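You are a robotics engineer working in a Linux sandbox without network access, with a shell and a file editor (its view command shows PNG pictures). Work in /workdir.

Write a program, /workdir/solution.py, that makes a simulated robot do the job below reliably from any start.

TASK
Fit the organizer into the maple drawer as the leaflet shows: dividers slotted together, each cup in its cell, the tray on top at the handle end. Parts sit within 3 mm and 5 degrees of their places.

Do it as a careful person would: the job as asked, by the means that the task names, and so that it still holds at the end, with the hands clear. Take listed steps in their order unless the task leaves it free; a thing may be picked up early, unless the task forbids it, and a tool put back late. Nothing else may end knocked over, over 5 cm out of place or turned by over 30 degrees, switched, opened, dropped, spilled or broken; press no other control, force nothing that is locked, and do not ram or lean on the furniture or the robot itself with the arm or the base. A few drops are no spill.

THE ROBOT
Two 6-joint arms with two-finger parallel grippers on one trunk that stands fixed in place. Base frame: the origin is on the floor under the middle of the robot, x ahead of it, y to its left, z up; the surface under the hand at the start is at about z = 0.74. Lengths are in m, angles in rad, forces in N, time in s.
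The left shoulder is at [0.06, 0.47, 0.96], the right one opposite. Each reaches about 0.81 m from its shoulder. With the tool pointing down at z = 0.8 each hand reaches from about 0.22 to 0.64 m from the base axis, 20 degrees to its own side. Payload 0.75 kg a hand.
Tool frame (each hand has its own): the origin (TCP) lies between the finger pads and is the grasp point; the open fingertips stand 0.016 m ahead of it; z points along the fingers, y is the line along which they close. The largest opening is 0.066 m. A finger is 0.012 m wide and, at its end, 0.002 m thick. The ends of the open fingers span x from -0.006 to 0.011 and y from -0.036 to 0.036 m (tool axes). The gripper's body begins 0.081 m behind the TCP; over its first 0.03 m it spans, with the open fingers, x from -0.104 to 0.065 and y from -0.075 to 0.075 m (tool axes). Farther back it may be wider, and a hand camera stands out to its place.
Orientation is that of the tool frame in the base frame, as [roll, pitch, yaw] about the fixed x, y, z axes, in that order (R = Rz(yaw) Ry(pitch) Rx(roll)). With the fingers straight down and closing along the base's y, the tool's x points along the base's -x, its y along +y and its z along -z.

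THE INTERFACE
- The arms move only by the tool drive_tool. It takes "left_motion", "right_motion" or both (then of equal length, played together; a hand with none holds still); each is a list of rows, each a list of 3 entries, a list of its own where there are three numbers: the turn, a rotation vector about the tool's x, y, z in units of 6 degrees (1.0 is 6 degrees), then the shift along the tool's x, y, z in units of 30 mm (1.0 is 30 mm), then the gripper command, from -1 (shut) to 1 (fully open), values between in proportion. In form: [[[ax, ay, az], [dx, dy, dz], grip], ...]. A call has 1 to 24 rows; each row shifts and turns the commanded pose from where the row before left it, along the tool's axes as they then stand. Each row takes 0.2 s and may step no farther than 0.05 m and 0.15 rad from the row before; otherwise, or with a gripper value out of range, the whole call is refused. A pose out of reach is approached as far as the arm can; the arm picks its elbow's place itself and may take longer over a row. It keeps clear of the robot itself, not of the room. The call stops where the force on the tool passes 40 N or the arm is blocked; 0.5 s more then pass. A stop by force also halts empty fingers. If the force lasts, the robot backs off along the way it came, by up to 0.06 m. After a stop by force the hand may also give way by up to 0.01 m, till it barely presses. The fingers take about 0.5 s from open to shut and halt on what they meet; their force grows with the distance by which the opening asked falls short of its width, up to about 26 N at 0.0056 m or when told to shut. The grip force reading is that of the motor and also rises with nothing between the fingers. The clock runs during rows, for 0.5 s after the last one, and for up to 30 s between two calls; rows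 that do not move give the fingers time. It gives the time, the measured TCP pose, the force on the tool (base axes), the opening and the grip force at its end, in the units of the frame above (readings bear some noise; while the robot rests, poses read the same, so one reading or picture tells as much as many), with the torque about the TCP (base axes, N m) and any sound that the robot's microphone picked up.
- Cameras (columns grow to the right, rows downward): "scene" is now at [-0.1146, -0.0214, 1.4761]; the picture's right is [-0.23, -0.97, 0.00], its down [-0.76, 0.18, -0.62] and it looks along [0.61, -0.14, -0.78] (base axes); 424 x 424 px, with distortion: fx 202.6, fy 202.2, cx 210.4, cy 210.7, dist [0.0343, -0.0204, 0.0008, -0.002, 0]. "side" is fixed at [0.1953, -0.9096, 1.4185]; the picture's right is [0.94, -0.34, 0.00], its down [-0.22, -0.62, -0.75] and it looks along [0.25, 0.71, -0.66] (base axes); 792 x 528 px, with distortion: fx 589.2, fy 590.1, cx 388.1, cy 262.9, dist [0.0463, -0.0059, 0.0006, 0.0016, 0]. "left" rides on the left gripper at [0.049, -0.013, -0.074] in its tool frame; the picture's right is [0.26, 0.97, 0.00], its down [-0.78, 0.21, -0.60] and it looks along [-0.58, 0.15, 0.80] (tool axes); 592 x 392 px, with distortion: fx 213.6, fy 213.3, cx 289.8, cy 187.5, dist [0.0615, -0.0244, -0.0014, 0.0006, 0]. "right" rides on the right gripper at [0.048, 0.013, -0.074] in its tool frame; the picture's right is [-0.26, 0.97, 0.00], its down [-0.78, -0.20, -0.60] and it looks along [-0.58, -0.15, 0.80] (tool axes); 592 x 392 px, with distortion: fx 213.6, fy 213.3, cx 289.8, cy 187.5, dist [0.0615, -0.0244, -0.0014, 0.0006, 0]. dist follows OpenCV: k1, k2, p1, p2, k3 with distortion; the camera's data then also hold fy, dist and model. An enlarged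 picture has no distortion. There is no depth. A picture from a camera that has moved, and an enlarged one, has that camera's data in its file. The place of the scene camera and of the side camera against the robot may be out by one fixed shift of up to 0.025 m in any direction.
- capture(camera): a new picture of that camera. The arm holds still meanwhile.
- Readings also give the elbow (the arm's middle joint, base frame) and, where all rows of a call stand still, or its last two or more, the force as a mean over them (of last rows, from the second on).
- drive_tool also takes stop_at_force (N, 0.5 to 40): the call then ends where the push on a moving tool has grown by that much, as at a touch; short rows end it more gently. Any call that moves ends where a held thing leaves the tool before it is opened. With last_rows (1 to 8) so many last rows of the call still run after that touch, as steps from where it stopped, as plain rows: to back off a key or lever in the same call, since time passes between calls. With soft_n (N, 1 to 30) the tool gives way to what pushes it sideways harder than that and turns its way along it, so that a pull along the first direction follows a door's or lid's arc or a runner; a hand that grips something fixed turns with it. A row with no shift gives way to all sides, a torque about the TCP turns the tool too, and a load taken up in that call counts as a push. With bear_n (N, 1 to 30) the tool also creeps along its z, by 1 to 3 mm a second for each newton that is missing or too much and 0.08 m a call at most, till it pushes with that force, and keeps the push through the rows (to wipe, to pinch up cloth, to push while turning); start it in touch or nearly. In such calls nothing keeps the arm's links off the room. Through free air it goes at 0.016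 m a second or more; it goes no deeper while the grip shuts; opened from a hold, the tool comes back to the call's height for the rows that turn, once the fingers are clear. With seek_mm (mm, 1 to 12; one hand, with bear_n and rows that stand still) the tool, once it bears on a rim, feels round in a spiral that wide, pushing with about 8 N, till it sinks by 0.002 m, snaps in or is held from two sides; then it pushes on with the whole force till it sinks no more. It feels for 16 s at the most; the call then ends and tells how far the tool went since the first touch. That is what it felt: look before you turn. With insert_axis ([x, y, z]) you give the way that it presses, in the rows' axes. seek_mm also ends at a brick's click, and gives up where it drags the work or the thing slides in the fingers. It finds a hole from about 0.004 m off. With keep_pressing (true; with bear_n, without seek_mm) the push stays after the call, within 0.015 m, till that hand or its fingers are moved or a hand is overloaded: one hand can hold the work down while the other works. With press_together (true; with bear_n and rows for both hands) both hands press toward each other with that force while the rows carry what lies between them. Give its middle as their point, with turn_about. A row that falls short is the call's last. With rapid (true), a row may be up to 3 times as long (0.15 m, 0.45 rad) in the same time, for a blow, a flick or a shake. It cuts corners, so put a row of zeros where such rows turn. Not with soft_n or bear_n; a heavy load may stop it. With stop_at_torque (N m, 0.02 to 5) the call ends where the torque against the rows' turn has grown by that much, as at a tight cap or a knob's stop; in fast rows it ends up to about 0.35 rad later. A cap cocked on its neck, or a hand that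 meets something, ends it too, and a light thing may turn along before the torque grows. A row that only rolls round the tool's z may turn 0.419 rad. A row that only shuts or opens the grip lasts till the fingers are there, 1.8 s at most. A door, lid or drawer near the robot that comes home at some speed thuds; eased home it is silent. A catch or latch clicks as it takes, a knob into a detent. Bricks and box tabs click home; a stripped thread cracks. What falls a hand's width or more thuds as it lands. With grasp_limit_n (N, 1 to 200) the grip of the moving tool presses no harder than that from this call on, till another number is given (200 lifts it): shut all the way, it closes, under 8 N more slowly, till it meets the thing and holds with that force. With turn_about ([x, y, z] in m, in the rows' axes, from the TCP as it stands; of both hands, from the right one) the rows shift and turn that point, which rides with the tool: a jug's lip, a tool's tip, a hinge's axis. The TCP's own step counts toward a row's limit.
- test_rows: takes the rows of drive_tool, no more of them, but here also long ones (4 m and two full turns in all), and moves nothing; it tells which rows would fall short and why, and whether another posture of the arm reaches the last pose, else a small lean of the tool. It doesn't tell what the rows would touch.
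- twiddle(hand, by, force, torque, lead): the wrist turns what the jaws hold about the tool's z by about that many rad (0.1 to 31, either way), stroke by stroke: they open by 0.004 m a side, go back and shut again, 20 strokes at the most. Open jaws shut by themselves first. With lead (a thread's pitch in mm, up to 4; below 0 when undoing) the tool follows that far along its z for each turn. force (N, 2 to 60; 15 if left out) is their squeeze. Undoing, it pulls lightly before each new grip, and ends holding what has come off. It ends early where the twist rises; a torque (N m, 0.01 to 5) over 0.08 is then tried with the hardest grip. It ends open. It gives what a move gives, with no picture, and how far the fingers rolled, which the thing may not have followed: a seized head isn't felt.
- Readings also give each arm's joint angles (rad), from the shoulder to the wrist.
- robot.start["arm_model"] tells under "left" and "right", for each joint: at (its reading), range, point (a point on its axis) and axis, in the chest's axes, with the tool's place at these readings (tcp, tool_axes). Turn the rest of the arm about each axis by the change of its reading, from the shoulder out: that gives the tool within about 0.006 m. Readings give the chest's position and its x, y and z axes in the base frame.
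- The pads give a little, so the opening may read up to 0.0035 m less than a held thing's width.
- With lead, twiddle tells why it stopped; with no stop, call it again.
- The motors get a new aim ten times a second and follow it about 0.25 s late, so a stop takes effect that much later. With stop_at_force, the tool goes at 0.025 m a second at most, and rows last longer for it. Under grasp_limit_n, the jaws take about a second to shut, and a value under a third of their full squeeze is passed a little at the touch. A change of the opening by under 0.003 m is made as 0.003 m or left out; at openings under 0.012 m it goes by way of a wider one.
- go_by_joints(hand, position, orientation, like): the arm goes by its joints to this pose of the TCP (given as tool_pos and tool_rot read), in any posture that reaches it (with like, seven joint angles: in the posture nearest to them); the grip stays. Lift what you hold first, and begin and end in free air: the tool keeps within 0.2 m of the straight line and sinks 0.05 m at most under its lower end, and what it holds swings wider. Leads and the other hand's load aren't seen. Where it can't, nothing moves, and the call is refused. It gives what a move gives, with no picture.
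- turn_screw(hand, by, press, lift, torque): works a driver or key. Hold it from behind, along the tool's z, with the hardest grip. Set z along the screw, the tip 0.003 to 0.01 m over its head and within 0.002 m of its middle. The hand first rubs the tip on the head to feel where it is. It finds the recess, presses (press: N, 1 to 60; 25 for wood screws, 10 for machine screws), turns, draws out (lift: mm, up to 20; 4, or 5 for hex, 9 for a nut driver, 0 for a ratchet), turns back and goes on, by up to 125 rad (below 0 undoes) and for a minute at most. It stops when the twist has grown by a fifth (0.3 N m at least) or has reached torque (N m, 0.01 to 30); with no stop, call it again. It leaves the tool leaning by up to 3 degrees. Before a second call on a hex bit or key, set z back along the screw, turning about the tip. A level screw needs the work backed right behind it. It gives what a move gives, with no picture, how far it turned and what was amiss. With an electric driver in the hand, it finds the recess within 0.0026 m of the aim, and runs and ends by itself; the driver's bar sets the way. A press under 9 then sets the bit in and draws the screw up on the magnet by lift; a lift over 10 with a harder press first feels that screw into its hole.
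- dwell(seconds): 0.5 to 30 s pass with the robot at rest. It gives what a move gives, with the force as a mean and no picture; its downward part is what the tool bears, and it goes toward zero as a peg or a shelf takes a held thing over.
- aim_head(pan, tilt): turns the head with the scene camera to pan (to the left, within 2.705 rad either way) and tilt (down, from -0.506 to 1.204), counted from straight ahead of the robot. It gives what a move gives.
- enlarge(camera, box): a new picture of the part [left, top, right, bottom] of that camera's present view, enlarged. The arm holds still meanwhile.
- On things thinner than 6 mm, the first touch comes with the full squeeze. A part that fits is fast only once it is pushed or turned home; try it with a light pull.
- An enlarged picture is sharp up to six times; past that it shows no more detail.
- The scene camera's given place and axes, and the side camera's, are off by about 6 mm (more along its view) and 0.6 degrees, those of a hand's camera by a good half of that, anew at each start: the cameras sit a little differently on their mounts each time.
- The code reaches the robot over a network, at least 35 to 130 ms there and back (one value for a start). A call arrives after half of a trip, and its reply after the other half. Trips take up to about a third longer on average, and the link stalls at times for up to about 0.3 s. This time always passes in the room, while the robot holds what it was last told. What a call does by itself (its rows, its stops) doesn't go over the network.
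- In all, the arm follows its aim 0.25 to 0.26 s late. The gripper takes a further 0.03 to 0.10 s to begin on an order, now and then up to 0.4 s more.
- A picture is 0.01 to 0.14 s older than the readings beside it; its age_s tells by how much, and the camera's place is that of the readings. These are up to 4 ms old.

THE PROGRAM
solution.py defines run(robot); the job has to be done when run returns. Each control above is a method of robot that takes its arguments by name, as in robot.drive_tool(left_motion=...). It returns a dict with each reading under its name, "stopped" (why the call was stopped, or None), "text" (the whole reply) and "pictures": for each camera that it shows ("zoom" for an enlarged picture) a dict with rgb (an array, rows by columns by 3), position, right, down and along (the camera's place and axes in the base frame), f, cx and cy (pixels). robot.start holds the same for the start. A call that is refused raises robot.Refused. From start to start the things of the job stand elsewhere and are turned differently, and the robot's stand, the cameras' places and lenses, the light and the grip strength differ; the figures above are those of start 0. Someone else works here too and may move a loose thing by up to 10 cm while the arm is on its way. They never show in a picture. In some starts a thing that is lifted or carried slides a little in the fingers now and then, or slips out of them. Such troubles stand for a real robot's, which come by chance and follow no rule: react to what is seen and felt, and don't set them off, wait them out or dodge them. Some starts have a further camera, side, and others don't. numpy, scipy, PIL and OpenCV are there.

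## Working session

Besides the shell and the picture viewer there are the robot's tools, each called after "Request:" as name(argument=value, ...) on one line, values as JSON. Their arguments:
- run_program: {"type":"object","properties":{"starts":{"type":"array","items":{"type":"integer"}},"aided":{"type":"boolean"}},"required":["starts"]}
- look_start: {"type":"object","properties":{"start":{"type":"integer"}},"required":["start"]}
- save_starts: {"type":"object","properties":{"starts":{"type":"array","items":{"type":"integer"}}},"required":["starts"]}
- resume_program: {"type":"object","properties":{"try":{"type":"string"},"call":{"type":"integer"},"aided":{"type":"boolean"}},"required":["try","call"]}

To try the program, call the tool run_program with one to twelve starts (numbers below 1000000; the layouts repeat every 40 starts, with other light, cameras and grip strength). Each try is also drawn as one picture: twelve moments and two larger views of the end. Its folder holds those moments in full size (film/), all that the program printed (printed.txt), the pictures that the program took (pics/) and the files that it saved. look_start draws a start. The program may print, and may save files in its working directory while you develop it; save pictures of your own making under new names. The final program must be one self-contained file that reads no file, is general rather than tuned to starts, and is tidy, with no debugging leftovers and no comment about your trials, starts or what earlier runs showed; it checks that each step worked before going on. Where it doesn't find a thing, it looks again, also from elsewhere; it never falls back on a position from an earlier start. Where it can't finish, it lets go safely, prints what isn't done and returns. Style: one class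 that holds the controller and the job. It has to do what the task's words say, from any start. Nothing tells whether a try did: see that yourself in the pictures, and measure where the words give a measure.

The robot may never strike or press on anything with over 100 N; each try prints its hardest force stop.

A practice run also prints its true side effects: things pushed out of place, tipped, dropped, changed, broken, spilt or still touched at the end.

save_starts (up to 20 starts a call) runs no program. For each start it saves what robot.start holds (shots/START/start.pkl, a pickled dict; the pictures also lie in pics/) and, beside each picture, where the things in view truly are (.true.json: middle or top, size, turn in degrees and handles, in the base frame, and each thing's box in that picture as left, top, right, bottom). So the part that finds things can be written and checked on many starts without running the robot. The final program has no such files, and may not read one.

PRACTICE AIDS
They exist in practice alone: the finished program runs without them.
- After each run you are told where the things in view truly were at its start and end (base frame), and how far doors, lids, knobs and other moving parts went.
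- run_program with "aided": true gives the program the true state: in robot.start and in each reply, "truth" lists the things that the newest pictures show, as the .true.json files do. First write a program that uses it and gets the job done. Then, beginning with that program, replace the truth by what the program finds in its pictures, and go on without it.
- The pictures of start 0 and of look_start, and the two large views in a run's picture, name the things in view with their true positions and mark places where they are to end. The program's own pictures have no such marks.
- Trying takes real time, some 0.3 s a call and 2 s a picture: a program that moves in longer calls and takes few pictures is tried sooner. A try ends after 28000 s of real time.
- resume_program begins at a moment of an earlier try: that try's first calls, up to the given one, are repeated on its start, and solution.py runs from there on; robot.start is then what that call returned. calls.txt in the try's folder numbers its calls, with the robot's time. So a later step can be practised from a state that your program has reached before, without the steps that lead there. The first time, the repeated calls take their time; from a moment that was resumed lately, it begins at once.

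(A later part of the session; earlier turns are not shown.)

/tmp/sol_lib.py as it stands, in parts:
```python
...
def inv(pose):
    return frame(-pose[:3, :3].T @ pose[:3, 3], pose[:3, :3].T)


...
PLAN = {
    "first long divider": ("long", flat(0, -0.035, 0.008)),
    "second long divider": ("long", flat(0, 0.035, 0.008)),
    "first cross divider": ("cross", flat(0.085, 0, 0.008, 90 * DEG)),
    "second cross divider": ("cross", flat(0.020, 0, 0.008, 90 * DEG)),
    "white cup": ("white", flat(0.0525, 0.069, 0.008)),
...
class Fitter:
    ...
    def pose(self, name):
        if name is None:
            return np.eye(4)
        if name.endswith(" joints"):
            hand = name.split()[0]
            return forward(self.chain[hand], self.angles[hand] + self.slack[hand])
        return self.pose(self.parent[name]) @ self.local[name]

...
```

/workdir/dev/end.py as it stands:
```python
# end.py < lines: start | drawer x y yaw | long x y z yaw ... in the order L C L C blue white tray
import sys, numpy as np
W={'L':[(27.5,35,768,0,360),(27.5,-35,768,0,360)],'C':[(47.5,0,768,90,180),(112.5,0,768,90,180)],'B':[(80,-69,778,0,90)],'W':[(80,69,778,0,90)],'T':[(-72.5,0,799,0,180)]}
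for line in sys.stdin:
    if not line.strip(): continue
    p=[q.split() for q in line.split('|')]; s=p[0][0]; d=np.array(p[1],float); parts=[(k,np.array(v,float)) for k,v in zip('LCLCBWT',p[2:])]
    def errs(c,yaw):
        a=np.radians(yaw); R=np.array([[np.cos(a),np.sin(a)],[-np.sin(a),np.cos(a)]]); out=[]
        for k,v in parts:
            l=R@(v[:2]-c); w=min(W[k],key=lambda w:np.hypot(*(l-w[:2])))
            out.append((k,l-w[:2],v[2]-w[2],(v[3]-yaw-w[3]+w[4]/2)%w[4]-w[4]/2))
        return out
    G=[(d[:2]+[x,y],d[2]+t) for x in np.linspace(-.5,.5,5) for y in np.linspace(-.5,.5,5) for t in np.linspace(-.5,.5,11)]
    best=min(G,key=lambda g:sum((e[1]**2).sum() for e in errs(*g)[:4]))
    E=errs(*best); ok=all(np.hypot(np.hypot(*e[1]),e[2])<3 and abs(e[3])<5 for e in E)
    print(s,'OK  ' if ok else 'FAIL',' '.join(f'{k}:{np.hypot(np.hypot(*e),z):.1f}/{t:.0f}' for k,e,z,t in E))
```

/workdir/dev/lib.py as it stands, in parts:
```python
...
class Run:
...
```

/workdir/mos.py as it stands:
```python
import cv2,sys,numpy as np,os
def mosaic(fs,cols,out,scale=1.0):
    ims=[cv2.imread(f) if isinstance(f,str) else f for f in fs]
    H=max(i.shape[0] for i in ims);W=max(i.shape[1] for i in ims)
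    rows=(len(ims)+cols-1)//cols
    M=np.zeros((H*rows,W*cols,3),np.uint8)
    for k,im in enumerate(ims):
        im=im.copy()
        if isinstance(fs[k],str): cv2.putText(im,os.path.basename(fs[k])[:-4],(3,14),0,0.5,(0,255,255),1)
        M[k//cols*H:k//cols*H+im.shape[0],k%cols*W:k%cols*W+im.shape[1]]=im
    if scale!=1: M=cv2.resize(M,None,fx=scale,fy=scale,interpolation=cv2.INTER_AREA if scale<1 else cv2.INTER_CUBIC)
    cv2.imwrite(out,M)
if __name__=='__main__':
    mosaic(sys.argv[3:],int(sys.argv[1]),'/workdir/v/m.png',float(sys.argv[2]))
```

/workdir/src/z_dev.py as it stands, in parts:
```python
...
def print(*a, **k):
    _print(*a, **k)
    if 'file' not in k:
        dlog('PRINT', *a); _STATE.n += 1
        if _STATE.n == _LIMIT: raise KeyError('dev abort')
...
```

```bash
cd /workdir && cat > /tmp/e.txt <<'E'
241|407 -165 -89|442 -192 768 -89|408 -212 768 -179|373 -193 768 -89|409 -278 768 1|339 -245 778 -89|478 -245 778 -179|407 -94 799 -89
208|481 -25 -87|518 -50 768 -87|484 -72 768 -177|448 -54 768 -87|487 -136 768 -177|415 -108 778 3|554 -100 778 -87|478 49 799 93
209|457 -174 -78|497 -193 768 -78|467 -220 768 12|429 -207 768 -78|481 -284 768 12|405 -267 778 102|541 -236 778 12|442 -102 799 -78
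210|449 -18 -91|484 -46 768 -91|449 -65 768 -1|414 -44 768 -91|448 -130 768 -1|381 -98 778 -2|515 -99 778 -2|451 56 799 89
212|505 -61 -86|542 -86 768 -87|508 -108 768 -176|471 -90 768 -86|512 -173 768 -176|440 -144 778 -176|579 -137 778 94|499 12 799 94
213|561 -136 -89|596 -163 768 -89|562 -183 768 -179|526 -164 768 -89|562 -249 768 -179|492 -217 778 -180|632 -214 778 -89|561 -62 799 -89
214|473 44 1|500 79 768 1|521 45 768 -89|501 10 768 1|586 46 768 -89|555 -24 778 2|552 114 778 -88|400 42 799 -179
215|514 -123 86|481 -93 768 86|517 -76 768 176|551 -98 768 86|522 -11 768 -4|588 -49 778 176|450 -38 778 86|507 -196 799 86
217|555 -70 -90|590 -97 768 -90|555 -117 768 -180|521 -98 768 -90|556 -183 768 -180|487 -150 778 -180|624 -151 778 90|554 3 799 -90
218|457 -74 83|426 -42 768 83|463 -26 768 -7|496 -51 768 83|471 38 768 173|534 -2 778 -7|398 14 778 -96|448 -145 799 84
219|556 -121 -90|591 -148 768 -90|555 -167 768 -180|521 -148 768 -90|556 -233 768 180|486 -201 778 180|625 -199 778 90|555 -47 799 90
220|525 -123 -81|563 -145 768 -81|532 -170 768 -171|494 -156 768 -81|542 -235 768 -171|470 -213 778 8|605 -192 778 -171|513 -51 799 99
E
cat /tmp/e.txt >> dev/ends.txt; python dev/end.py < /tmp/e.txt; for s in 209 214; do echo == $s; cut -c1-210 runs/025_start$s/dev.txt | grep -v ' mv \|travel\|jaws' | sed -n '/INSTALL \[.blue cup/,/INSTALL \[.tray/p'; done
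```

```text
241 OK   L:0.5/0 C:0.5/0 L:0.5/0 C:0.5/0 B:1.3/0 W:1.4/0 T:2.0/0
208 OK   L:0.2/0 C:0.1/0 L:0.3/0 C:0.9/0 B:1.6/0 W:1.0/0 T:1.1/0
209 OK   L:0.2/0 C:0.1/0 L:0.7/0 C:0.6/0 B:1.7/0 W:1.5/0 T:0.6/0
210 OK   L:0.5/-0 C:0.2/-0 L:0.5/-0 C:0.3/-0 B:2.4/-1 W:2.3/-1 T:1.1/-0
212 OK   L:0.4/-0 C:0.1/0 L:0.7/0 C:0.2/0 B:1.2/0 W:0.9/0 T:1.6/0
213 OK   L:0.3/0 C:0.7/0 L:0.3/0 C:0.5/0 B:0.9/-1 W:1.7/0 T:1.7/0
214 OK   L:0.5/0 C:0.3/0 L:0.6/0 C:0.3/0 B:0.7/1 W:0.4/1 T:1.1/0
215 OK   L:0.1/0 C:0.5/0 L:0.2/0 C:0.3/0 B:1.1/0 W:0.8/0 T:2.1/0
217 OK   L:0.3/-0 C:0.6/-0 L:0.8/-0 C:0.5/-0 B:0.7/-0 W:1.7/-0 T:0.6/-0
218 OK   L:0.1/0 C:0.5/0 L:0.7/0 C:0.3/0 B:1.8/0 W:0.8/1 T:0.8/1
219 OK   L:0.2/0 C:1.3/0 L:0.2/0 C:0.2/0 B:0.9/0 W:1.5/0 T:1.2/0
220 OK   L:0.4/0 C:0.5/0 L:0.2/0 C:0.4/0 B:1.3/-1 W:0.1/0 T:0.9/0
== 209
[476] INSTALL ['blue cup'] t=960.4
[480]   look 0.7s slr bc:86/78/100 = 0.88 [91, 97] inn [ 0.  -0.4  0.2 -0.1  0.   0.1]  
[480] PLAN blue cup 0.6s cost 1.0 right tip [ 0.  0. 44.] z [ 0.  0. -1.] w 55 z 0.008
[480] GRASP ['blue cup', 'right'] t=972.7
[484]   look 1.1s slr bc:89/73/82 = 0.81 [84, 90] inn [-0.1  0.2  0.1 -0.   0.1 -0.2]  
[488]   look 0.7s slr bc:87/75/79 = 0.80 [86, 86] inn [ 0.  -0.   0.  -0.  -0.  -0.1]  
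[494]   look 0.7s slr bc:73/70/82 = 0.75 [66, 73] inn [ 0.6  0.5  0.1  0.4 -0.8  0.1]  
[496] PLAN blue cup 0.0s cost 0.4 right tip [-0.  1. 44.] z [ 0. -0. -1.] w 0 z 0.008
[496] PUT ['blue cup'] t=992.0
[500]   look 7.4s slr bc:66/54/75 D:94/65/86 = 0.68 [314, 307, 320, 313] inn [-0.2 -1.4  5.1 -2.5  0.5  0.3]  rel [ -0.6  -0.7 121.5  -2.6   0.4   0. ] sd [0.3 0.1 0.2 0.2 0.3 0.2] 
[500] PRINT blue cup: it has turned too far in the fingers
[500] INSTALL ['blue cup'] t=995.4
[500] PLAN blue cup 0.1s cost 8.0 right tip [-0.  1. 39.] z [ 0.01  0.04 -1.  ] w 0 z 0.030
[500] PUT ['blue cup'] t=995.4
[504]   look 9.3s slr bc:58/80/78 D:93/66/92 = 0.71 [343, 340, 337, 340] inn [ 0.6  0.1  1.7 -0.2 -0.7 -0.4]  rel [ -1.2   0.2 117.9  -0.5  -0.5  -0.8] sd [0.2 0.1 0.2 0.1 0.3 0.2] 
[509]   look 7.8s slr bc:56/46/80 D:93/66/92 = 0.67 [291, 294, 291, 296] inn [-0.2 -0.5 -1.8 -0.2  0.1 -0.1]  rel [ 0.3 -1.9 47.2 -0.1  0.4 -0.1] sd [0.3 0.2 0.2 0.2 0.3 0.2] 
[514]   look 13.9s slr bc:59/77/81 D:92/66/94 = 0.74 [291, 288, 294, 293] inn [ 0.4  1.9  0.5  1.6 -0.3 -0. ]  rel [ 0.3  1.9 28.4  1.7 -0.2 -0.2] sd [0.3 0.3 0.2 0.3 0.3 0.2] 
[517]   look 6.2s slr bc:64/82/80 D:93/66/92 = 0.75 [302, 300, 305, 290] inn [-0.1 -0.8 -0.7 -0.5  0.3  0. ]  rel [ 0.2  3.  26.2  1.4  0.1 -0.1] sd [0.3 0.3 0.2 0.3 0.4 0.2] 
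[522]   look 4.5s slr bc:53/45/80 D:94/67/88 = 0.67 [286, 287, 289, 290] inn [ 0.1 -1.6 -0.7 -1.2  0.1 -0.2]  rel [-0.5 -1.2 22.  -1.2  0.3 -0.2] sd [0.4 0.2 0.2 0.2 0.4 0.2] 
[531]   look 4.8s slr bc:61/55/82 D:94/67/94 = 0.71 [294, 296, 292, 289] inn [ 0.2  0.1  0.2  0.  -0.2  0. ]  rel [-0.3 -0.  24.5  0.2 -0.1  0.2] sd [0.3 0.2 0.2 0.2 0.3 0.2] 
[536] LET_GO ['blue cup', 'drawer'] t=1072.0
[539] INSPECT ['blue cup'] t=1078.9
[543]   look 9.5s slr bc:91/100/91 D:93/70/97 = 0.90 [417, 355, 418, 422, 361, 417] inn [  0.1  -3.  -23.1  -0.2   0.2   1.2]  rel [ 0.  -3.  -0.4 -0.   0.1  1. ] sd [0.3 0.3 0.2 0.2 0.3 0.4] 
[543] INSTALL ['blue cup'] t=1081.2
[546]   look 7.4s slr D:93/70/96 fld:92/80/97 sld:96/74/91 fcd:91/71/93 scd:85/92/88 wc:93/80/93 bc:89/100/84 = 0.85 [649, 648, 644, 648] inn [ 0.1  0.1 -0.  -0.   0.  -0. ]  
[546] PLAN blue cup 0.8s cost 1.7 right tip [  0. -12.  50.] z [ 0.    0.17 -0.98] w 56 z 0.008
[546] GRASP ['blue cup', 'right'] t=1081.2
[550]   look 7.2s slr D:92/66/85 fld:91/71/59 sld:87/78/88 fcd:91/65/73 scd:85/83/71 wc:78/80/95 bc:94/86/90 = 0.80 [542, 547, 542, 546] inn [-0.1 -0.1 -0.   0.   0.   0. ]  
[554]   look 6.8s slr D:93/66/85 fld:91/54/56 sld:84/79/84 fcd:83/62/71 scd:88/83/67 wc:20/80/92 bc:85/50/93 = 0.80 [506, 508, 503, 501] inn [ 0.  0.  0.  0. -0.  0.]  
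[560]   look 8.0s slr D:96/65/84 fld:84/55/14 sld:92/75/83 fcd:38/71/79 scd:43/83/76 wc:0/80/90 bc:72/50/89 = 0.81 [465, 460, 453, 455] inn [-0.1  0.  -0.  -0.   0.  -0. ]  
[562] PLAN blue cup 0.0s cost 0.0 right tip [ -0. -15.  53.] z [ 0.    0.17 -0.99] w 0 z 0.008
[562] PUT ['blue cup'] t=1136.5
[566]   look 5.8s slr bc:83/94/88 D:94/65/82 = 0.86 [343, 343, 354, 351] inn [ 0.5 -0.5  1.  -0.5  0.3  0.1]  rel [  0.3  -1.  119.7  -0.5   0.1   0.3] sd [0.4 0.2 0.2 0.3 0.4 0.2] 
[571]   look 6.2s slr bc:66/94/85 D:92/66/87 = 0.78 [315, 316, 315, 314] inn [ 0.  -0.4  0.2 -0.6 -0.1  0.1]  rel [ 0.   0.1 47.9 -0.3  0.3 -0.1] sd [0.3 0.3 0.2 0.3 0.3 0.2] 
[575]   look 5.4s slr bc:74/67/86 D:92/67/86 = 0.78 [304, 300, 303, 298] inn [-0.1 -0.5 -0.3 -0.4  0.1  0.1]  rel [-0.   0.7 27.4 -0.5  0.4  0.2] sd [0.3 0.3 0.2 0.3 0.4 0.2] 
[579]   look 4.2s slr bc:66/67/78 D:93/66/86 = 0.71 [298, 298, 300, 300] inn [ 0.3  0.4 -0.1  0.4 -0.2 -0.2]  rel [ 0.9 -0.5  7.9  0.  -0.2 -0.1] sd [0.4 0.5 0.2 0.5 0.4 0.2] 
[585]   look 4.3s slr bc:81/67/87 D:94/67/86 = 0.82 [310, 302, 310, 311] inn [ 0.2  0.1 -0.1  0.2 -0.3 -0.2]  rel [ 0.2 -0.1  1.2  0.2 -0.2 -0.1] sd [0.4 0.5 0.2 0.5 0.4 0.2] 
[588]   look 4.7s slr bc:68/60/87 D:94/65/85 = 0.78 [303, 300, 303, 303] inn [-0.1  0.8  0.   0.8  0.1 -0. ]  rel [-0.   1.6  0.5  1.1 -0.1 -0.1] sd [0.4 0.5 0.2 0.5 0.4 0.2] 
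[590] LET_GO ['blue cup', 'drawer'] t=1184.7
[593] INSPECT ['blue cup'] t=1191.7
[597]   look 8.2s slr bc:89/73/93 D:94/70/96 = 0.87 [411, 412, 410, 408, 414, 410] inn [-0.6  0.2 -1.2  0.1  0.2  0.1]  rel [-0.6  0.6 -0.4  0.2  0.1  0.5] sd [0.3 0.3 0.2 0.2 0.3 0.4] 
[597] INSTALL ['tray'] t=1193.9
== 214
[425] INSTALL ['blue cup'] t=693.8
[430]   look 6.2s slr bc:94/76/91 = 0.86 [125, 126] inn [ 0.4 -0.2 -0.3  0.   0.   0.1]  
[430] PLAN blue cup 2.7s cost 6.5 right tip [ 0. 12. 50.] z [ 0.    0.77 -0.64] w 56 z 0.008
[430] GRASP ['blue cup', 'right'] t=708.1
[434]   look 5.5s slr bc:59/77/95 = 0.76 [51, 81] inn [-3.8  4.3  2.8  0.3  0.   0.2]  
[438]   look 1.5s slr bc:52/77/91 = 0.72 [91, 93] inn [ 0.  -0.3 -0.1 -0.2  0.  -0. ]  
[442]   look 2.3s slr bc:43/67/91 = 0.67 [61, 61] inn [-0.1 -0.3 -0.  -0.   0.  -0.2]  
[444] PLAN blue cup 0.1s cost 1.4 right tip [-0. 13. 51.] z [ 0.    0.77 -0.64] w 0 z 0.008
[444] PUT ['blue cup'] t=727.0
[449]   look 22.3s slr bc:71/89/62 D:89/88/94 = 0.68 [364, 365] inn [0.6 3.  4.3 6.6 0.1 1.6]  rel [ -2.4   1.6 117.9   5.4   0.4   1.5] sd [0.3 0.2 0.2 0.3 0.4 0.4] 
[449] PRINT blue cup: it has turned too far in the fingers
[449] INSTALL ['blue cup'] t=733.2
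[449] PLAN blue cup 0.1s cost 10.7 right tip [-0. 15. 45.] z [ 0.02  0.69 -0.72] w 0 z 0.030
[449] PUT ['blue cup'] t=733.2
[454]   look 12.5s slr bc:57/68/86 D:84/81/97 = 0.77 [285, 287] inn [-0.1  2.2 -1.3  0.4 -0.3 -0.6]  rel [ -0.6   2.2 115.7   0.6  -0.1   0.2] sd [0.3 0.3 0.3 0.2 0.3 0.4] 
[461]   look 28.8s slr bc:0/63/80 D:86/83/71 = 0.70 [276, 280, 293, 288] inn [-0.3  0.6  0.4  0.7  0.2 -0.3]  rel [-1.  -2.7 46.1  0.8 -0.2 -0.7] sd [0.5 0.5 0.5 0.3 0.3 0.5] 
[468]   look 49.7s slr bc:0/38/80 D:84/82/59 = 0.71 [243, 242, 254, 251] inn [ 0.3  0.5  0.2  0.4 -0.4 -0.4]  rel [ 4.6 -1.2 27.2  0.3 -3.2 -0.1] sd [0.4 0.4 0.5 0.4 0.4 0.5] 
[471]   look 30.5s slr bc:0/67/79 D:84/80/61 = 0.75 [249, 241, 248, 248] inn [ 0.   0.  -0.1 -0.1 -0.  -0.1]  rel [ 4.5 -0.1 26.7  0.5 -3.2 -0.2] sd [0.4 0.3 0.4 0.4 0.3 0.5] 
[479]   look 17.9s slr bc:0/75/77 D:86/79/61 = 0.73 [250, 249, 257, 255] inn [ 0.  -0.1  0.2  0.1  0.   0. ]  rel [ 0.2 -0.7 24.   0.2 -0.3  0.4] sd [0.3 0.3 0.3 0.3 0.3 0.5] 
[489]   look 7.4s slr bc:0/40/76 D:88/81/60 = 0.68 [246, 247, 257, 254] inn [ 0.1  1.   0.5  1.  -0.1 -0.1]  rel [ 0.5  0.9 25.4  0.8 -0.6  0.2] sd [0.4 0.5 0.5 0.5 0.4 0.5] 
[496] LET_GO ['blue cup', 'drawer'] t=830.2
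[500] INSPECT ['blue cup'] t=841.5
[503]   look 24.2s slr bc:96/100/93 D:90/98/85 = 0.93 [393, 348, 414] inn [ -3.5  -3.1 -22.3  -0.3   0.4   0.3]  rel [-3.5 -2.9 -0.3 -0.3  0.6  0.3] sd [1.  0.5 0.4 0.3 1.  0.7] 
[503] INSTALL ['blue cup'] t=841.5
[506]   look 13.8s slr D:89/98/87 fld:85/97/97 sld:88/97/91 fcd:91/85/100 scd:88/78/81 wc:83/80/56 bc:100/90/100 = 0.90 [673, 674] inn [ 0.  -0.1 -0.   0.   0.  -0. ]  
[506] PLAN blue cup 0.6s cost 9.1 right tip [-12.   0.  50.] z [-0.77  0.   -0.64] w 56 z 0.008
[506] GRASP ['blue cup', 'right'] t=841.5
[511]   look 9.2s slr D:88/97/91 fld:89/96/100 sld:89/95/0 fcd:92/92/100 scd:89/79/75 wc:79/83/100 bc:87/95/70 = 0.91 [579, 576] inn [-0.3 -0.3 -0.1  0.   0.  -0. ]  
[515]   look 16.6s slr D:88/91/93 fld:89/95/100 sld:88/95/0 fcd:95/92/0 scd:92/78/0 wc:83/78/83 bc:67/87/79 = 0.89 [566, 573] inn [-0. -0. -0.  0.  0. -0.]  
[520]   look 5.2s slr D:87/92/77 fld:86/94/0 sld:89/95/0 fcd:100/92/0 scd:81/71/0 wc:83/80/48 bc:78/44/75 = 0.84 [479, 477] inn [-0. -0. -0.  0.  0. -0.]  
[522] PLAN blue cup 0.0s cost 2.9 right tip [-10.  -0.  49.] z [-0.77  0.   -0.64] w 0 z 0.008
[522] PUT ['blue cup'] t=883.1
[526]   look 3.0s slr bc:85/86/72 D:90/89/94 = 0.76 [358, 352] inn [ 1.1 -0.8  0.1  0.6  0.7  0.2]  rel [  1.2  -0.8 119.5   0.6   0.1   0.8] sd [0.3 0.3 0.3 0.4 0.4 0.5] 
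[534]   look 5.1s slr bc:54/76/72 D:89/94/91 = 0.68 [360, 360] inn [-0.7  0.   0.3 -0.   0.7 -0. ]  rel [-1.6  1.6 49.7  0.2  0.7  0.1] sd [0.3 0.2 0.2 0.3 0.4 0.4] 
[544]   look 6.2s slr bc:100/67/65 D:88/95/90 = 0.65 [344, 346] inn [-0.7 -0.1  0.3 -0.1  0.7  0.1]  rel [-1.5  0.6 32.1  0.5  0.8  0.1] sd [0.5 0.3 0.3 0.3 0.6 0.4] 
[548]   look 7.4s slr bc:78/43/57 D:89/93/75 = 0.57 [314, 315] inn [ 0.6 -0.1 -0.4  0.2 -0.7  0.2]  rel [-1.8  3.  15.7  1.3 -0.2  0.2] sd [0.6 0.4 0.4 0.4 0.6 0.4] 
[548] LET_GO ['blue cup', 'drawer'] t=915.8
[551] INSPECT ['blue cup'] t=927.7
[554]   look 24.2s slr bc:100/88/90 D:90/98/84 = 0.89 [413, 390, 413] inn [  2.6  -2.6 -16.   -1.4   0.2   0.5]  rel [ 0.9  0.7 -0.3 -0.  -0.   0.6] sd [0.4 0.4 0.3 0.2 0.3 0.5] 
[554] INSTALL ['tray'] t=927.7
```

```bash
cd /workdir/dev && cat > t55.py <<'E'
from lib import *
W={'L':[(27.5,35),(27.5,-35)],'C':[(47.5,0),(112.5,0)],'B':[(80,-69)],'W':[(80,69)],'T':[(-72.5,0)]}
rows=[]
for line in open('ends.txt'):
    p=[q.split() for q in line.split('|')]; s=p[0][0]
    if s=='201': continue
    d=np.array(p[1],float); parts=[(k,np.array(v,float)) for k,v in zip('LCLCBWT',p[2:])]
    def errs(c,yaw):
        a=np.radians(yaw); R=np.array([[np.cos(a),np.sin(a)],[-np.sin(a),np.cos(a)]])
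        return np.array([min((R@(v[:2]-c)-w for w in W[k]),key=np.linalg.norm) for k,v in parts])
    G=[(d[:2]+[x,y],d[2]+t) for x in np.linspace(-.5,.5,5) for y in np.linspace(-.5,.5,5) for t in np.linspace(-.5,.5,11)]
    E=errs(*min(G,key=lambda g:(errs(*g)[:4]**2).sum()))[4:]
    est=np.full((3,2),np.nan); ds=glob.glob(f'../runs/*_start{s}/log.pkl')
    if ds:
        R=Run(ds[-1].split('/')[2]); f=R.f; vars(f).update(deepcopy([x for x in R.snaps if 'post' in x][-1]['post']))
        est=np.array([((inv(f.pose('drawer'))@f.pose(n))[:2,3]-PLAN[n][1][:2,3])*1e3 for n in('blue cup','white cup','tray')])
    rows.append((E,est)); print(s,int(d[2]),'true',np.round(E,1).tolist(),'est',np.round(est,1).tolist())
E=np.array([r[0] for r in rows]); S=np.array([r[1] for r in rows])
print('mean',E.mean(0).ravel(),'sd',E.std(0).ravel()); print('true-est',np.nanmean(E-S,0).ravel(),np.nanstd(E-S,0).ravel())
E
python t55.py
```

```text
200 90 true [[1.1, 1.2], [1.4, 0.2], [-0.7, -0.6]] est [[nan, nan], [nan, nan], [nan, nan]]
202 -92 true [[0.7, 0.8], [-0.6, 0.8], [-1.6, 0.9]] est [[nan, nan], [nan, nan], [nan, nan]]
203 -95 true [[0.2, 0.1], [0.3, 0.6], [0.2, 0.3]] est [[nan, nan], [nan, nan], [nan, nan]]
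204 -90 true [[0.9, -1.5], [0.1, -0.4], [1.0, 0.9]] est [[nan, nan], [nan, nan], [nan, nan]]
205 90 true [[0.6, 0.6], [-1.6, -0.4], [-1.5, -0.6]] est [[nan, nan], [nan, nan], [nan, nan]]
206 -88 true [[-1.5, -0.3], [0.1, 0.7], [-0.3, -0.3]] est [[nan, nan], [nan, nan], [nan, nan]]
207 107 true [[0.0, 0.6], [0.8, -0.4], [-0.7, 1.3]] est [[nan, nan], [nan, nan], [nan, nan]]
241 -89 true [[-1.2, -0.4], [1.2, 0.6], [1.5, 1.2]] est [[0.1, -0.0], [1.0, 0.8], [1.2, -0.1]]
208 -87 true [[0.0, -1.6], [-0.9, -0.4], [-1.1, 0.2]] est [[0.1, -1.7], [-1.0, -0.5], [-0.8, 0.4]]
209 -78 true [[0.6, -1.5], [-1.5, -0.1], [-0.6, -0.1]] est [[0.3, -0.6], [-1.1, 1.0], [-0.1, 0.1]]
210 -91 true [[1.6, 1.8], [0.5, -2.2], [-1.0, 0.3]] est [[1.1, 1.7], [0.0, -1.6], [-0.7, 0.6]]
212 -86 true [[-0.6, -1.0], [0.9, 0.2], [-0.2, -1.6]] est [[-0.7, -1.3], [0.1, 0.4], [-0.8, -1.1]]
213 -89 true [[0.3, -0.8], [-1.3, 1.2], [-1.5, 0.8]] est [[0.1, -0.4], [-1.1, 0.9], [-0.9, 0.3]]
214 1 true [[0.6, -0.4], [-0.0, -0.4], [-0.8, -0.7]] est [[0.3, -1.0], [0.3, -0.3], [-0.6, -0.9]]
215 86 true [[-1.0, 0.3], [0.3, 0.8], [-0.8, 1.9]] est [[-0.6, -0.3], [0.2, 0.5], [-0.8, 1.2]]
217 -90 true [[-0.6, 0.3], [1.6, -0.7], [-0.5, -0.4]] est [[0.2, 1.0], [0.0, 0.2], [-0.1, -1.2]]
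218 83 true [[0.3, 1.8], [-0.4, 0.7], [0.4, 0.7]] est [[-0.3, 1.7], [0.2, 0.7], [0.6, 1.6]]
219 -90 true [[0.5, -0.8], [-1.5, 0.2], [-1.0, -0.7]] est [[0.0, -0.7], [-0.6, 0.3], [-0.3, -0.7]]
220 -81 true [[-0.0, 1.3], [0.1, -0.1], [-0.9, -0.1]] est [[0.2, 1.5], [-0.1, 0.1], [-0.1, -1.2]]
mean [ 0.123  0.022 -0.026  0.046 -0.533  0.18 ] sd [0.786 1.047 0.971 0.756 0.8   0.852]
true-est [-0.037 -0.096  0.097 -0.216 -0.257  0.217] [0.541 0.463 0.642 0.407 0.372 0.624]
```

Request:
run_program(starts=[221,222,223,224,225,226,227,228,229,230,231,232], aided=false)

```text
start 221: the program ran to its end; ended at 1190 s after 717 calls; force stops 0; side effects: none; picture: runs/026_start221/film.png
truly, at the start (base frame, m): maple drawer case middle [0.576, -0.061, 0.79], turned -93.0 degrees; long divider middle [0.575, 0.352, 0.766], turned -3.0 degrees; cross divider middle [0.57, 0.268, 0.766], turned -3.0 degrees; long divider middle [0.573, 0.31, 0.766], turned -3.0 degrees; cross divider middle [0.568, 0.226, 0.766], turned -3.0 degrees; blue organizer cup middle [0.747, -0.351, 0.774], turned -105.0 degrees; white organizer cup middle [0.511, -0.331, 0.776], turned -102.0 degrees; sliding top tray middle [0.585, -0.465, 0.757], turned -101.0 degrees; divider board middle [0.571, 0.289, 0.75], turned -93.0 degrees
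truly, at the end (base frame, m): maple drawer case middle [0.577, -0.06, 0.79], turned -93.0 degrees; long divider middle [0.611, -0.089, 0.768], turned -93.0 degrees; cross divider middle [0.575, -0.107, 0.768], turned 177.0 degrees; long divider middle [0.541, -0.086, 0.768], turned -93.0 degrees; cross divider middle [0.572, -0.173, 0.768], turned 177.0 degrees; blue organizer cup middle [0.505, -0.137, 0.778], turned -94.0 degrees; white organizer cup middle [0.642, -0.144, 0.778], turned 178.0 degrees; sliding top tray middle [0.581, 0.011, 0.799], turned 87.0 degrees; divider board middle [0.571, 0.287, 0.75], turned -93.0 degrees; cup board middle [0.595, -0.419, 0.743], turned -101.0 degrees
Every part is in its place.
real 2300 cpu 293 calls 717 sim 1189.5

start 222: the program ran to its end; ended at 997 s after 605 calls; force stops 0; side effects: none; picture: runs/026_start222/film.png
truly, at the start (base frame, m): maple drawer case middle [0.552, -0.074, 0.79], turned -87.0 degrees; long divider middle [0.503, 0.323, 0.766], turned 7.0 degrees; cross divider middle [0.514, 0.24, 0.766], turned 7.0 degrees; long divider middle [0.509, 0.281, 0.766], turned 7.0 degrees; cross divider middle [0.52, 0.198, 0.766], turned 7.0 degrees; blue organizer cup middle [0.59, -0.341, 0.776], turned -86.0 degrees; white organizer cup middle [0.436, -0.429, 0.776], turned 13.0 degrees; sliding top tray middle [0.581, -0.478, 0.757], turned -132.0 degrees; divider board middle [0.512, 0.261, 0.75], turned -83.0 degrees
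truly, at the end (base frame, m): maple drawer case middle [0.553, -0.074, 0.79], turned -87.0 degrees; long divider middle [0.589, -0.099, 0.768], turned -87.0 degrees; cross divider middle [0.556, -0.121, 0.768], turned -177.0 degrees; long divider middle [0.519, -0.103, 0.768], turned -87.0 degrees; cross divider middle [0.559, -0.186, 0.768], turned -177.0 degrees; blue organizer cup middle [0.486, -0.157, 0.778], turned -176.0 degrees; white organizer cup middle [0.626, -0.149, 0.778], turned -177.0 degrees; sliding top tray middle [0.55, 0.0, 0.799], turned -87.0 degrees; divider board middle [0.512, 0.259, 0.75], turned -82.0 degrees; cup board middle [0.534, -0.39, 0.743], turned -86.0 degrees
Every part is in its place.
real 2019 cpu 253 calls 605 sim 996.6

start 223: the program ran to its end; ended at 530 s after 269 calls; force stops 0; side effects: dr cross1 is still touched; picture: runs/026_start223/film.png
truly, at the start (base frame, m): maple drawer case middle [0.457, -0.015, 0.79], turned -90.0 degrees; long divider middle [0.472, 0.402, 0.766], turned -24.0 degrees; cross divider middle [0.437, 0.326, 0.766], turned -24.0 degrees; long divider middle [0.455, 0.364, 0.766], turned -24.0 degrees; cross divider middle [0.42, 0.287, 0.766], turned -24.0 degrees; blue organizer cup middle [0.527, -0.272, 0.776], turned 51.0 degrees; white organizer cup middle [0.355, -0.287, 0.776], turned -113.0 degrees; sliding top tray middle [0.483, -0.422, 0.756], turned -73.0 degrees; divider board middle [0.446, 0.345, 0.75], turned -114.0 degrees; cup board middle [0.49, -0.331, 0.743], turned -86.0 degrees
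truly, at the end (base frame, m): maple drawer case middle [0.496, -0.143, 0.79], turned -69.0 degrees; long divider middle [0.539, -0.156, 0.768], turned -69.0 degrees; cross divider middle [0.437, 0.325, 0.766], turned -24.0 degrees; long divider middle [0.474, -0.181, 0.768], turned -69.0 degrees; cross divider middle [0.406, 0.309, 1.064], turned 171.0 degrees; blue organizer cup middle [0.578, -0.363, 0.776], turned 59.0 degrees; white organizer cup middle [0.409, -0.408, 0.776], turned -102.0 degrees; sliding top tray middle [0.56, -0.513, 0.757], turned -62.0 degrees; divider board middle [0.446, 0.345, 0.75], turned -114.0 degrees; cup board middle [0.55, -0.424, 0.743], turned -75.0 degrees
first cross divider: it isn't seen in the hand
first cross divider: it isn't seen in the hand
first cross divider: it isn't seen in the hand
first cross divider: the first cross divider is the other way round
first cross divider: it isn't seen in the hand
first cross divider: it isn't seen in the hand
first cross divider: it isn't seen in the hand
first cross divider: it isn't seen in the hand
Not done: first cross divider, second cross divider, white cup, blue cup, tray
real 1175 cpu 194 calls 269 sim 530.0

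start 224: the program ran to its end; ended at 777 s after 505 calls; force stops 0; side effects: none; picture: runs/026_start224/film.png
truly, at the start (base frame, m): maple drawer case middle [0.487, 0.035, 0.79], turned -82.0 degrees; long divider middle [0.512, 0.417, 0.766], turned 1.0 degrees; cross divider middle [0.513, 0.333, 0.766], turned 1.0 degrees; long divider middle [0.512, 0.375, 0.766], turned 1.0 degrees; cross divider middle [0.514, 0.291, 0.766], turned 1.0 degrees; blue organizer cup middle [0.566, -0.247, 0.776], turned -25.0 degrees; white organizer cup middle [0.415, -0.288, 0.776], turned 84.0 degrees; sliding top tray middle [0.452, -0.394, 0.757], turned 80.0 degrees; cup board middle [0.448, -0.311, 0.743], turned -85.0 degrees; divider board middle [0.513, 0.354, 0.75], turned -89.0 degrees
truly, at the end (base frame, m): maple drawer case middle [0.487, 0.035, 0.79], turned -82.0 degrees; long divider middle [0.526, 0.012, 0.768], turned -82.0 degrees; cross divider middle [0.494, -0.012, 0.768], turned 8.0 degrees; long divider middle [0.457, 0.003, 0.768], turned -82.0 degrees; cross divider middle [0.502, -0.077, 0.768], turned -172.0 degrees; blue organizer cup middle [0.429, -0.053, 0.778], turned -82.0 degrees; white organizer cup middle [0.567, -0.035, 0.778], turned -82.0 degrees; sliding top tray middle [0.478, 0.107, 0.799], turned -83.0 degrees; divider board middle [0.513, 0.352, 0.75], turned -89.0 degrees; cup board middle [0.448, -0.311, 0.743], turned -85.0 degrees
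Every part is in its place.
real 1664 cpu 243 calls 505 sim 777.3

start 225: the program ran to its end; ended at 864 s after 571 calls; force stops 0; side effects: none; picture: runs/026_start225/film.png
truly, at the start (base frame, m): maple drawer case middle [0.408, -0.192, 0.79], turned -90.0 degrees; long divider middle [0.44, 0.189, 0.766], turned -6.0 degrees; cross divider middle [0.431, 0.105, 0.766], turned -6.0 degrees; long divider middle [0.436, 0.147, 0.766], turned -6.0 degrees; cross divider middle [0.427, 0.063, 0.766], turned -6.0 degrees; blue organizer cup middle [0.535, -0.451, 0.776], turned 151.0 degrees; white organizer cup middle [0.299, -0.45, 0.776], turned -112.0 degrees; sliding top tray middle [0.429, -0.549, 0.757], turned -94.0 degrees; divider board middle [0.434, 0.126, 0.75], turned -96.0 degrees; cup board middle [0.432, -0.502, 0.743], turned -94.0 degrees
truly, at the end (base frame, m): maple drawer case middle [0.409, -0.192, 0.79], turned -90.0 degrees; long divider middle [0.443, -0.22, 0.768], turned -90.0 degrees; cross divider middle [0.409, -0.239, 0.768], turned 0.0 degrees; long divider middle [0.373, -0.22, 0.768], turned -90.0 degrees; cross divider middle [0.409, -0.305, 0.768], turned 180.0 degrees; blue organizer cup middle [0.339, -0.272, 0.778], turned -180.0 degrees; white organizer cup middle [0.478, -0.271, 0.778], turned -90.0 degrees; sliding top tray middle [0.408, -0.119, 0.799], turned -90.0 degrees; cup board middle [0.432, -0.502, 0.743], turned -94.0 degrees; divider board middle [0.433, 0.127, 0.75], turned -96.0 degrees
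Every part is in its place.
real 1871 cpu 268 calls 571 sim 863.3

start 226: the program ran to its end; ended at 998 s after 623 calls; force stops 0; side effects: none; picture: runs/026_start226/film.png
truly, at the start (base frame, m): maple drawer case middle [0.495, -0.117, 0.79], turned -93.0 degrees; long divider middle [0.481, 0.302, 0.766], turned 23.0 degrees; cross divider middle [0.514, 0.224, 0.766], turned 23.0 degrees; long divider middle [0.498, 0.263, 0.766], turned 23.0 degrees; cross divider middle [0.531, 0.186, 0.766], turned 23.0 degrees; blue organizer cup middle [0.632, -0.388, 0.776], turned -101.0 degrees; white organizer cup middle [0.398, -0.424, 0.776], turned -50.0 degrees; sliding top tray middle [0.555, -0.543, 0.757], turned 70.0 degrees; divider board middle [0.506, 0.244, 0.75], turned -67.0 degrees; cup board middle [0.523, -0.467, 0.743], turned -86.0 degrees
truly, at the end (base frame, m): maple drawer case middle [0.496, -0.117, 0.79], turned -93.0 degrees; long divider middle [0.529, -0.146, 0.768], turned -93.0 degrees; cross divider middle [0.494, -0.164, 0.768], turned 177.0 degrees; long divider middle [0.459, -0.142, 0.768], turned -93.0 degrees; cross divider middle [0.491, -0.229, 0.768], turned 177.0 degrees; blue organizer cup middle [0.423, -0.194, 0.778], turned 87.0 degrees; white organizer cup middle [0.561, -0.199, 0.778], turned 88.0 degrees; sliding top tray middle [0.499, -0.044, 0.799], turned 88.0 degrees; cup board middle [0.523, -0.467, 0.743], turned -86.0 degrees; divider board middle [0.506, 0.244, 0.75], turned -67.0 degrees
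first long divider: it slipped out of the fingers
Every part is in its place.
real 2070 cpu 298 calls 623 sim 997.7

start 227: the program ran to its end; ended at 893 s after 582 calls; force stops 0; side effects: none; picture: runs/026_start227/film.png
truly, at the start (base frame, m): maple drawer case middle [0.519, -0.121, 0.79], turned -84.0 degrees; long divider middle [0.524, 0.29, 0.766], turned 3.0 degrees; cross divider middle [0.528, 0.206, 0.766], turned 3.0 degrees; long divider middle [0.526, 0.248, 0.766], turned 3.0 degrees; cross divider middle [0.53, 0.164, 0.766], turned 3.0 degrees; blue organizer cup middle [0.569, -0.451, 0.776], turned 20.0 degrees; white organizer cup middle [0.353, -0.431, 0.776], turned -29.0 degrees; sliding top tray middle [0.492, -0.532, 0.757], turned -86.0 degrees; divider board middle [0.527, 0.227, 0.75], turned -87.0 degrees
truly, at the end (base frame, m): maple drawer case middle [0.519, -0.121, 0.79], turned -84.0 degrees; long divider middle [0.556, -0.144, 0.768], turned -84.0 degrees; cross divider middle [0.523, -0.168, 0.768], turned -174.0 degrees; long divider middle [0.487, -0.151, 0.768], turned -84.0 degrees; cross divider middle [0.53, -0.233, 0.768], turned -174.0 degrees; blue organizer cup middle [0.457, -0.207, 0.778], turned -84.0 degrees; white organizer cup middle [0.595, -0.194, 0.778], turned 96.0 degrees; sliding top tray middle [0.51, -0.047, 0.799], turned 96.0 degrees; cup board middle [0.489, -0.485, 0.743], turned -86.0 degrees; divider board middle [0.527, 0.228, 0.75], turned -87.0 degrees
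Every part is in its place.
real 1921 cpu 249 calls 582 sim 892.8

start 228: the program ran to its end; ended at 975 s after 568 calls; force stops 0; side effects: none; picture: runs/026_start228/film.png
truly, at the start (base frame, m): maple drawer case middle [0.449, -0.174, 0.79], turned -90.0 degrees; long divider middle [0.469, 0.215, 0.766], turned -14.0 degrees; cross divider middle [0.448, 0.134, 0.766], turned -14.0 degrees; long divider middle [0.459, 0.174, 0.766], turned -14.0 degrees; cross divider middle [0.438, 0.093, 0.766], turned -14.0 degrees; blue organizer cup middle [0.566, -0.482, 0.776], turned -179.0 degrees; white organizer cup middle [0.428, -0.427, 0.776], turned 149.0 degrees; sliding top tray middle [0.537, -0.555, 0.757], turned -96.0 degrees; divider board middle [0.454, 0.154, 0.75], turned -104.0 degrees; cup board middle [0.541, -0.508, 0.743], turned -96.0 degrees
truly, at the end (base frame, m): maple drawer case middle [0.449, -0.174, 0.79], turned -90.0 degrees; long divider middle [0.484, -0.201, 0.768], turned -90.0 degrees; cross divider middle [0.449, -0.221, 0.768], turned 0.0 degrees; long divider middle [0.414, -0.201, 0.768], turned -90.0 degrees; cross divider middle [0.449, -0.286, 0.768], turned 0.0 degrees; blue organizer cup middle [0.379, -0.252, 0.778], turned -89.0 degrees; white organizer cup middle [0.518, -0.253, 0.778], turned -90.0 degrees; sliding top tray middle [0.448, -0.1, 0.799], turned -90.0 degrees; divider board middle [0.454, 0.155, 0.75], turned -105.0 degrees; cup board middle [0.541, -0.508, 0.743], turned -96.0 degrees
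white cup: it has turned too far in the fingers
Every part is in its place.
real 2298 cpu 399 calls 568 sim 974.7

start 229: the program ran to its end; ended at 952 s after 594 calls; force stops 0; side effects: none; picture: runs/026_start229/film.png
truly, at the start (base frame, m): maple drawer case middle [0.436, -0.167, 0.79], turned -104.0 degrees; long divider middle [0.444, 0.255, 0.766], turned 10.0 degrees; cross divider middle [0.459, 0.172, 0.766], turned 10.0 degrees; long divider middle [0.451, 0.213, 0.766], turned 10.0 degrees; cross divider middle [0.466, 0.131, 0.766], turned 10.0 degrees; blue organizer cup middle [0.584, -0.444, 0.776], turned -36.0 degrees; white organizer cup middle [0.362, -0.446, 0.776], turned -177.0 degrees; sliding top tray middle [0.496, -0.596, 0.755], turned -95.0 degrees; divider board middle [0.455, 0.193, 0.75], turned -80.0 degrees; cup board middle [0.445, -0.495, 0.743], turned -90.0 degrees
truly, at the end (base frame, m): maple drawer case middle [0.437, -0.167, 0.79], turned -104.0 degrees; long divider middle [0.464, -0.202, 0.768], turned -104.0 degrees; cross divider middle [0.425, -0.213, 0.768], turned 166.0 degrees; long divider middle [0.396, -0.186, 0.768], turned -104.0 degrees; cross divider middle [0.41, -0.276, 0.768], turned -14.0 degrees; blue organizer cup middle [0.349, -0.227, 0.778], turned -104.0 degrees; white organizer cup middle [0.484, -0.261, 0.778], turned -14.0 degrees; sliding top tray middle [0.454, -0.096, 0.799], turned 76.0 degrees; cup board middle [0.445, -0.495, 0.743], turned -90.0 degrees; divider board middle [0.455, 0.192, 0.75], turned -79.0 degrees
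Every part is in its place.
real 2098 cpu 348 calls 594 sim 951.6

start 230: the program ran to its end; ended at 910 s after 580 calls; force stops 0; side effects: none; picture: runs/026_start230/film.png
truly, at the start (base frame, m): maple drawer case middle [0.474, -0.065, 0.79], turned -95.0 degrees; long divider middle [0.439, 0.348, 0.766], turned 9.0 degrees; cross divider middle [0.452, 0.265, 0.766], turned 9.0 degrees; long divider middle [0.446, 0.307, 0.766], turned 9.0 degrees; cross divider middle [0.458, 0.224, 0.766], turned 9.0 degrees; blue organizer cup middle [0.582, -0.334, 0.775], turned -120.0 degrees; white organizer cup middle [0.401, -0.352, 0.776], turned 148.0 degrees; sliding top tray middle [0.43, -0.486, 0.756], turned -101.0 degrees; divider board middle [0.449, 0.286, 0.75], turned -81.0 degrees; cup board middle [0.416, -0.389, 0.743], turned -95.0 degrees
truly, at the end (base frame, m): maple drawer case middle [0.474, -0.065, 0.79], turned -95.0 degrees; long divider middle [0.506, -0.095, 0.768], turned -95.0 degrees; cross divider middle [0.469, -0.112, 0.768], turned 175.0 degrees; long divider middle [0.437, -0.089, 0.768], turned -95.0 degrees; cross divider middle [0.464, -0.177, 0.768], turned 175.0 degrees; blue organizer cup middle [0.398, -0.138, 0.778], turned 175.0 degrees; white organizer cup middle [0.537, -0.152, 0.778], turned -94.0 degrees; sliding top tray middle [0.482, 0.009, 0.799], turned 85.0 degrees; cup board middle [0.416, -0.389, 0.743], turned -95.0 degrees; divider board middle [0.449, 0.286, 0.75], turned -81.0 degrees
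white cup: it has turned too far in the fingers
blue cup: it has turned too far in the fingers
Every part is in its place.
real 1993 cpu 270 calls 580 sim 909.3

start 231: the program ran to its end; ended at 846 s after 547 calls; force stops 0; side effects: none; picture: runs/026_start231/film.png
truly, at the start (base frame, m): maple drawer case middle [0.495, -0.038, 0.79], turned 177.0 degrees; long divider middle [0.464, 0.386, 0.766], turned 19.0 degrees; cross divider middle [0.491, 0.307, 0.766], turned 19.0 degrees; long divider middle [0.478, 0.346, 0.766], turned 19.0 degrees; cross divider middle [0.505, 0.267, 0.766], turned 19.0 degrees; blue organizer cup middle [0.658, -0.336, 0.776], turned -173.0 degrees; white organizer cup middle [0.446, -0.285, 0.776], turned 3.0 degrees; sliding top tray middle [0.514, -0.395, 0.757], turned -104.0 degrees; divider board middle [0.485, 0.327, 0.75], turned -71.0 degrees; cup board middle [0.525, -0.349, 0.743], turned -104.0 degrees
truly, at the end (base frame, m): maple drawer case middle [0.495, -0.038, 0.79], turned 177.0 degrees; long divider middle [0.466, -0.071, 0.768], turned 177.0 degrees; cross divider middle [0.448, -0.035, 0.768], turned -93.0 degrees; long divider middle [0.47, -0.001, 0.768], turned 176.0 degrees; cross divider middle [0.383, -0.031, 0.768], turned 87.0 degrees; blue organizer cup middle [0.42, 0.036, 0.778], turned -95.0 degrees; white organizer cup middle [0.412, -0.102, 0.778], turned -4.0 degrees; sliding top tray middle [0.567, -0.041, 0.799], turned -3.0 degrees; divider board middle [0.484, 0.327, 0.75], turned -71.0 degrees; cup board middle [0.525, -0.349, 0.743], turned -104.0 degrees
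first long divider: it slipped out of the fingers
white cup: the white cup isn't where it was
Every part is in its place.
real 1993 cpu 300 calls 547 sim 846.0

start 232: the program ran to its end; ended at 1005 s after 623 calls; force stops 0; side effects: none; picture: runs/026_start232/film.png
truly, at the start (base frame, m): maple drawer case middle [0.54, -0.074, 0.79], turned -92.0 degrees; long divider middle [0.539, 0.35, 0.766], turned 6.0 degrees; cross divider middle [0.548, 0.266, 0.766], turned 6.0 degrees; long divider middle [0.543, 0.308, 0.766], turned 6.0 degrees; cross divider middle [0.552, 0.225, 0.766], turned 6.0 degrees; blue organizer cup middle [0.703, -0.362, 0.776], turned 175.0 degrees; white organizer cup middle [0.473, -0.354, 0.776], turned -127.0 degrees; sliding top tray middle [0.594, -0.476, 0.757], turned -98.0 degrees; divider board middle [0.546, 0.287, 0.75], turned -84.0 degrees
truly, at the end (base frame, m): maple drawer case middle [0.54, -0.074, 0.79], turned -92.0 degrees; long divider middle [0.574, -0.102, 0.768], turned -92.0 degrees; cross divider middle [0.539, -0.122, 0.768], turned 178.0 degrees; long divider middle [0.504, -0.1, 0.768], turned -92.0 degrees; cross divider middle [0.537, -0.187, 0.768], turned 178.0 degrees; blue organizer cup middle [0.468, -0.151, 0.778], turned 178.0 degrees; white organizer cup middle [0.605, -0.157, 0.778], turned -1.0 degrees; sliding top tray middle [0.543, 0.0, 0.799], turned -92.0 degrees; divider board middle [0.545, 0.288, 0.75], turned -84.0 degrees; cup board middle [0.6, -0.429, 0.743], turned -98.0 degrees
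Every part is in its place.
real 2034 cpu 262 calls 623 sim 1004.3
```

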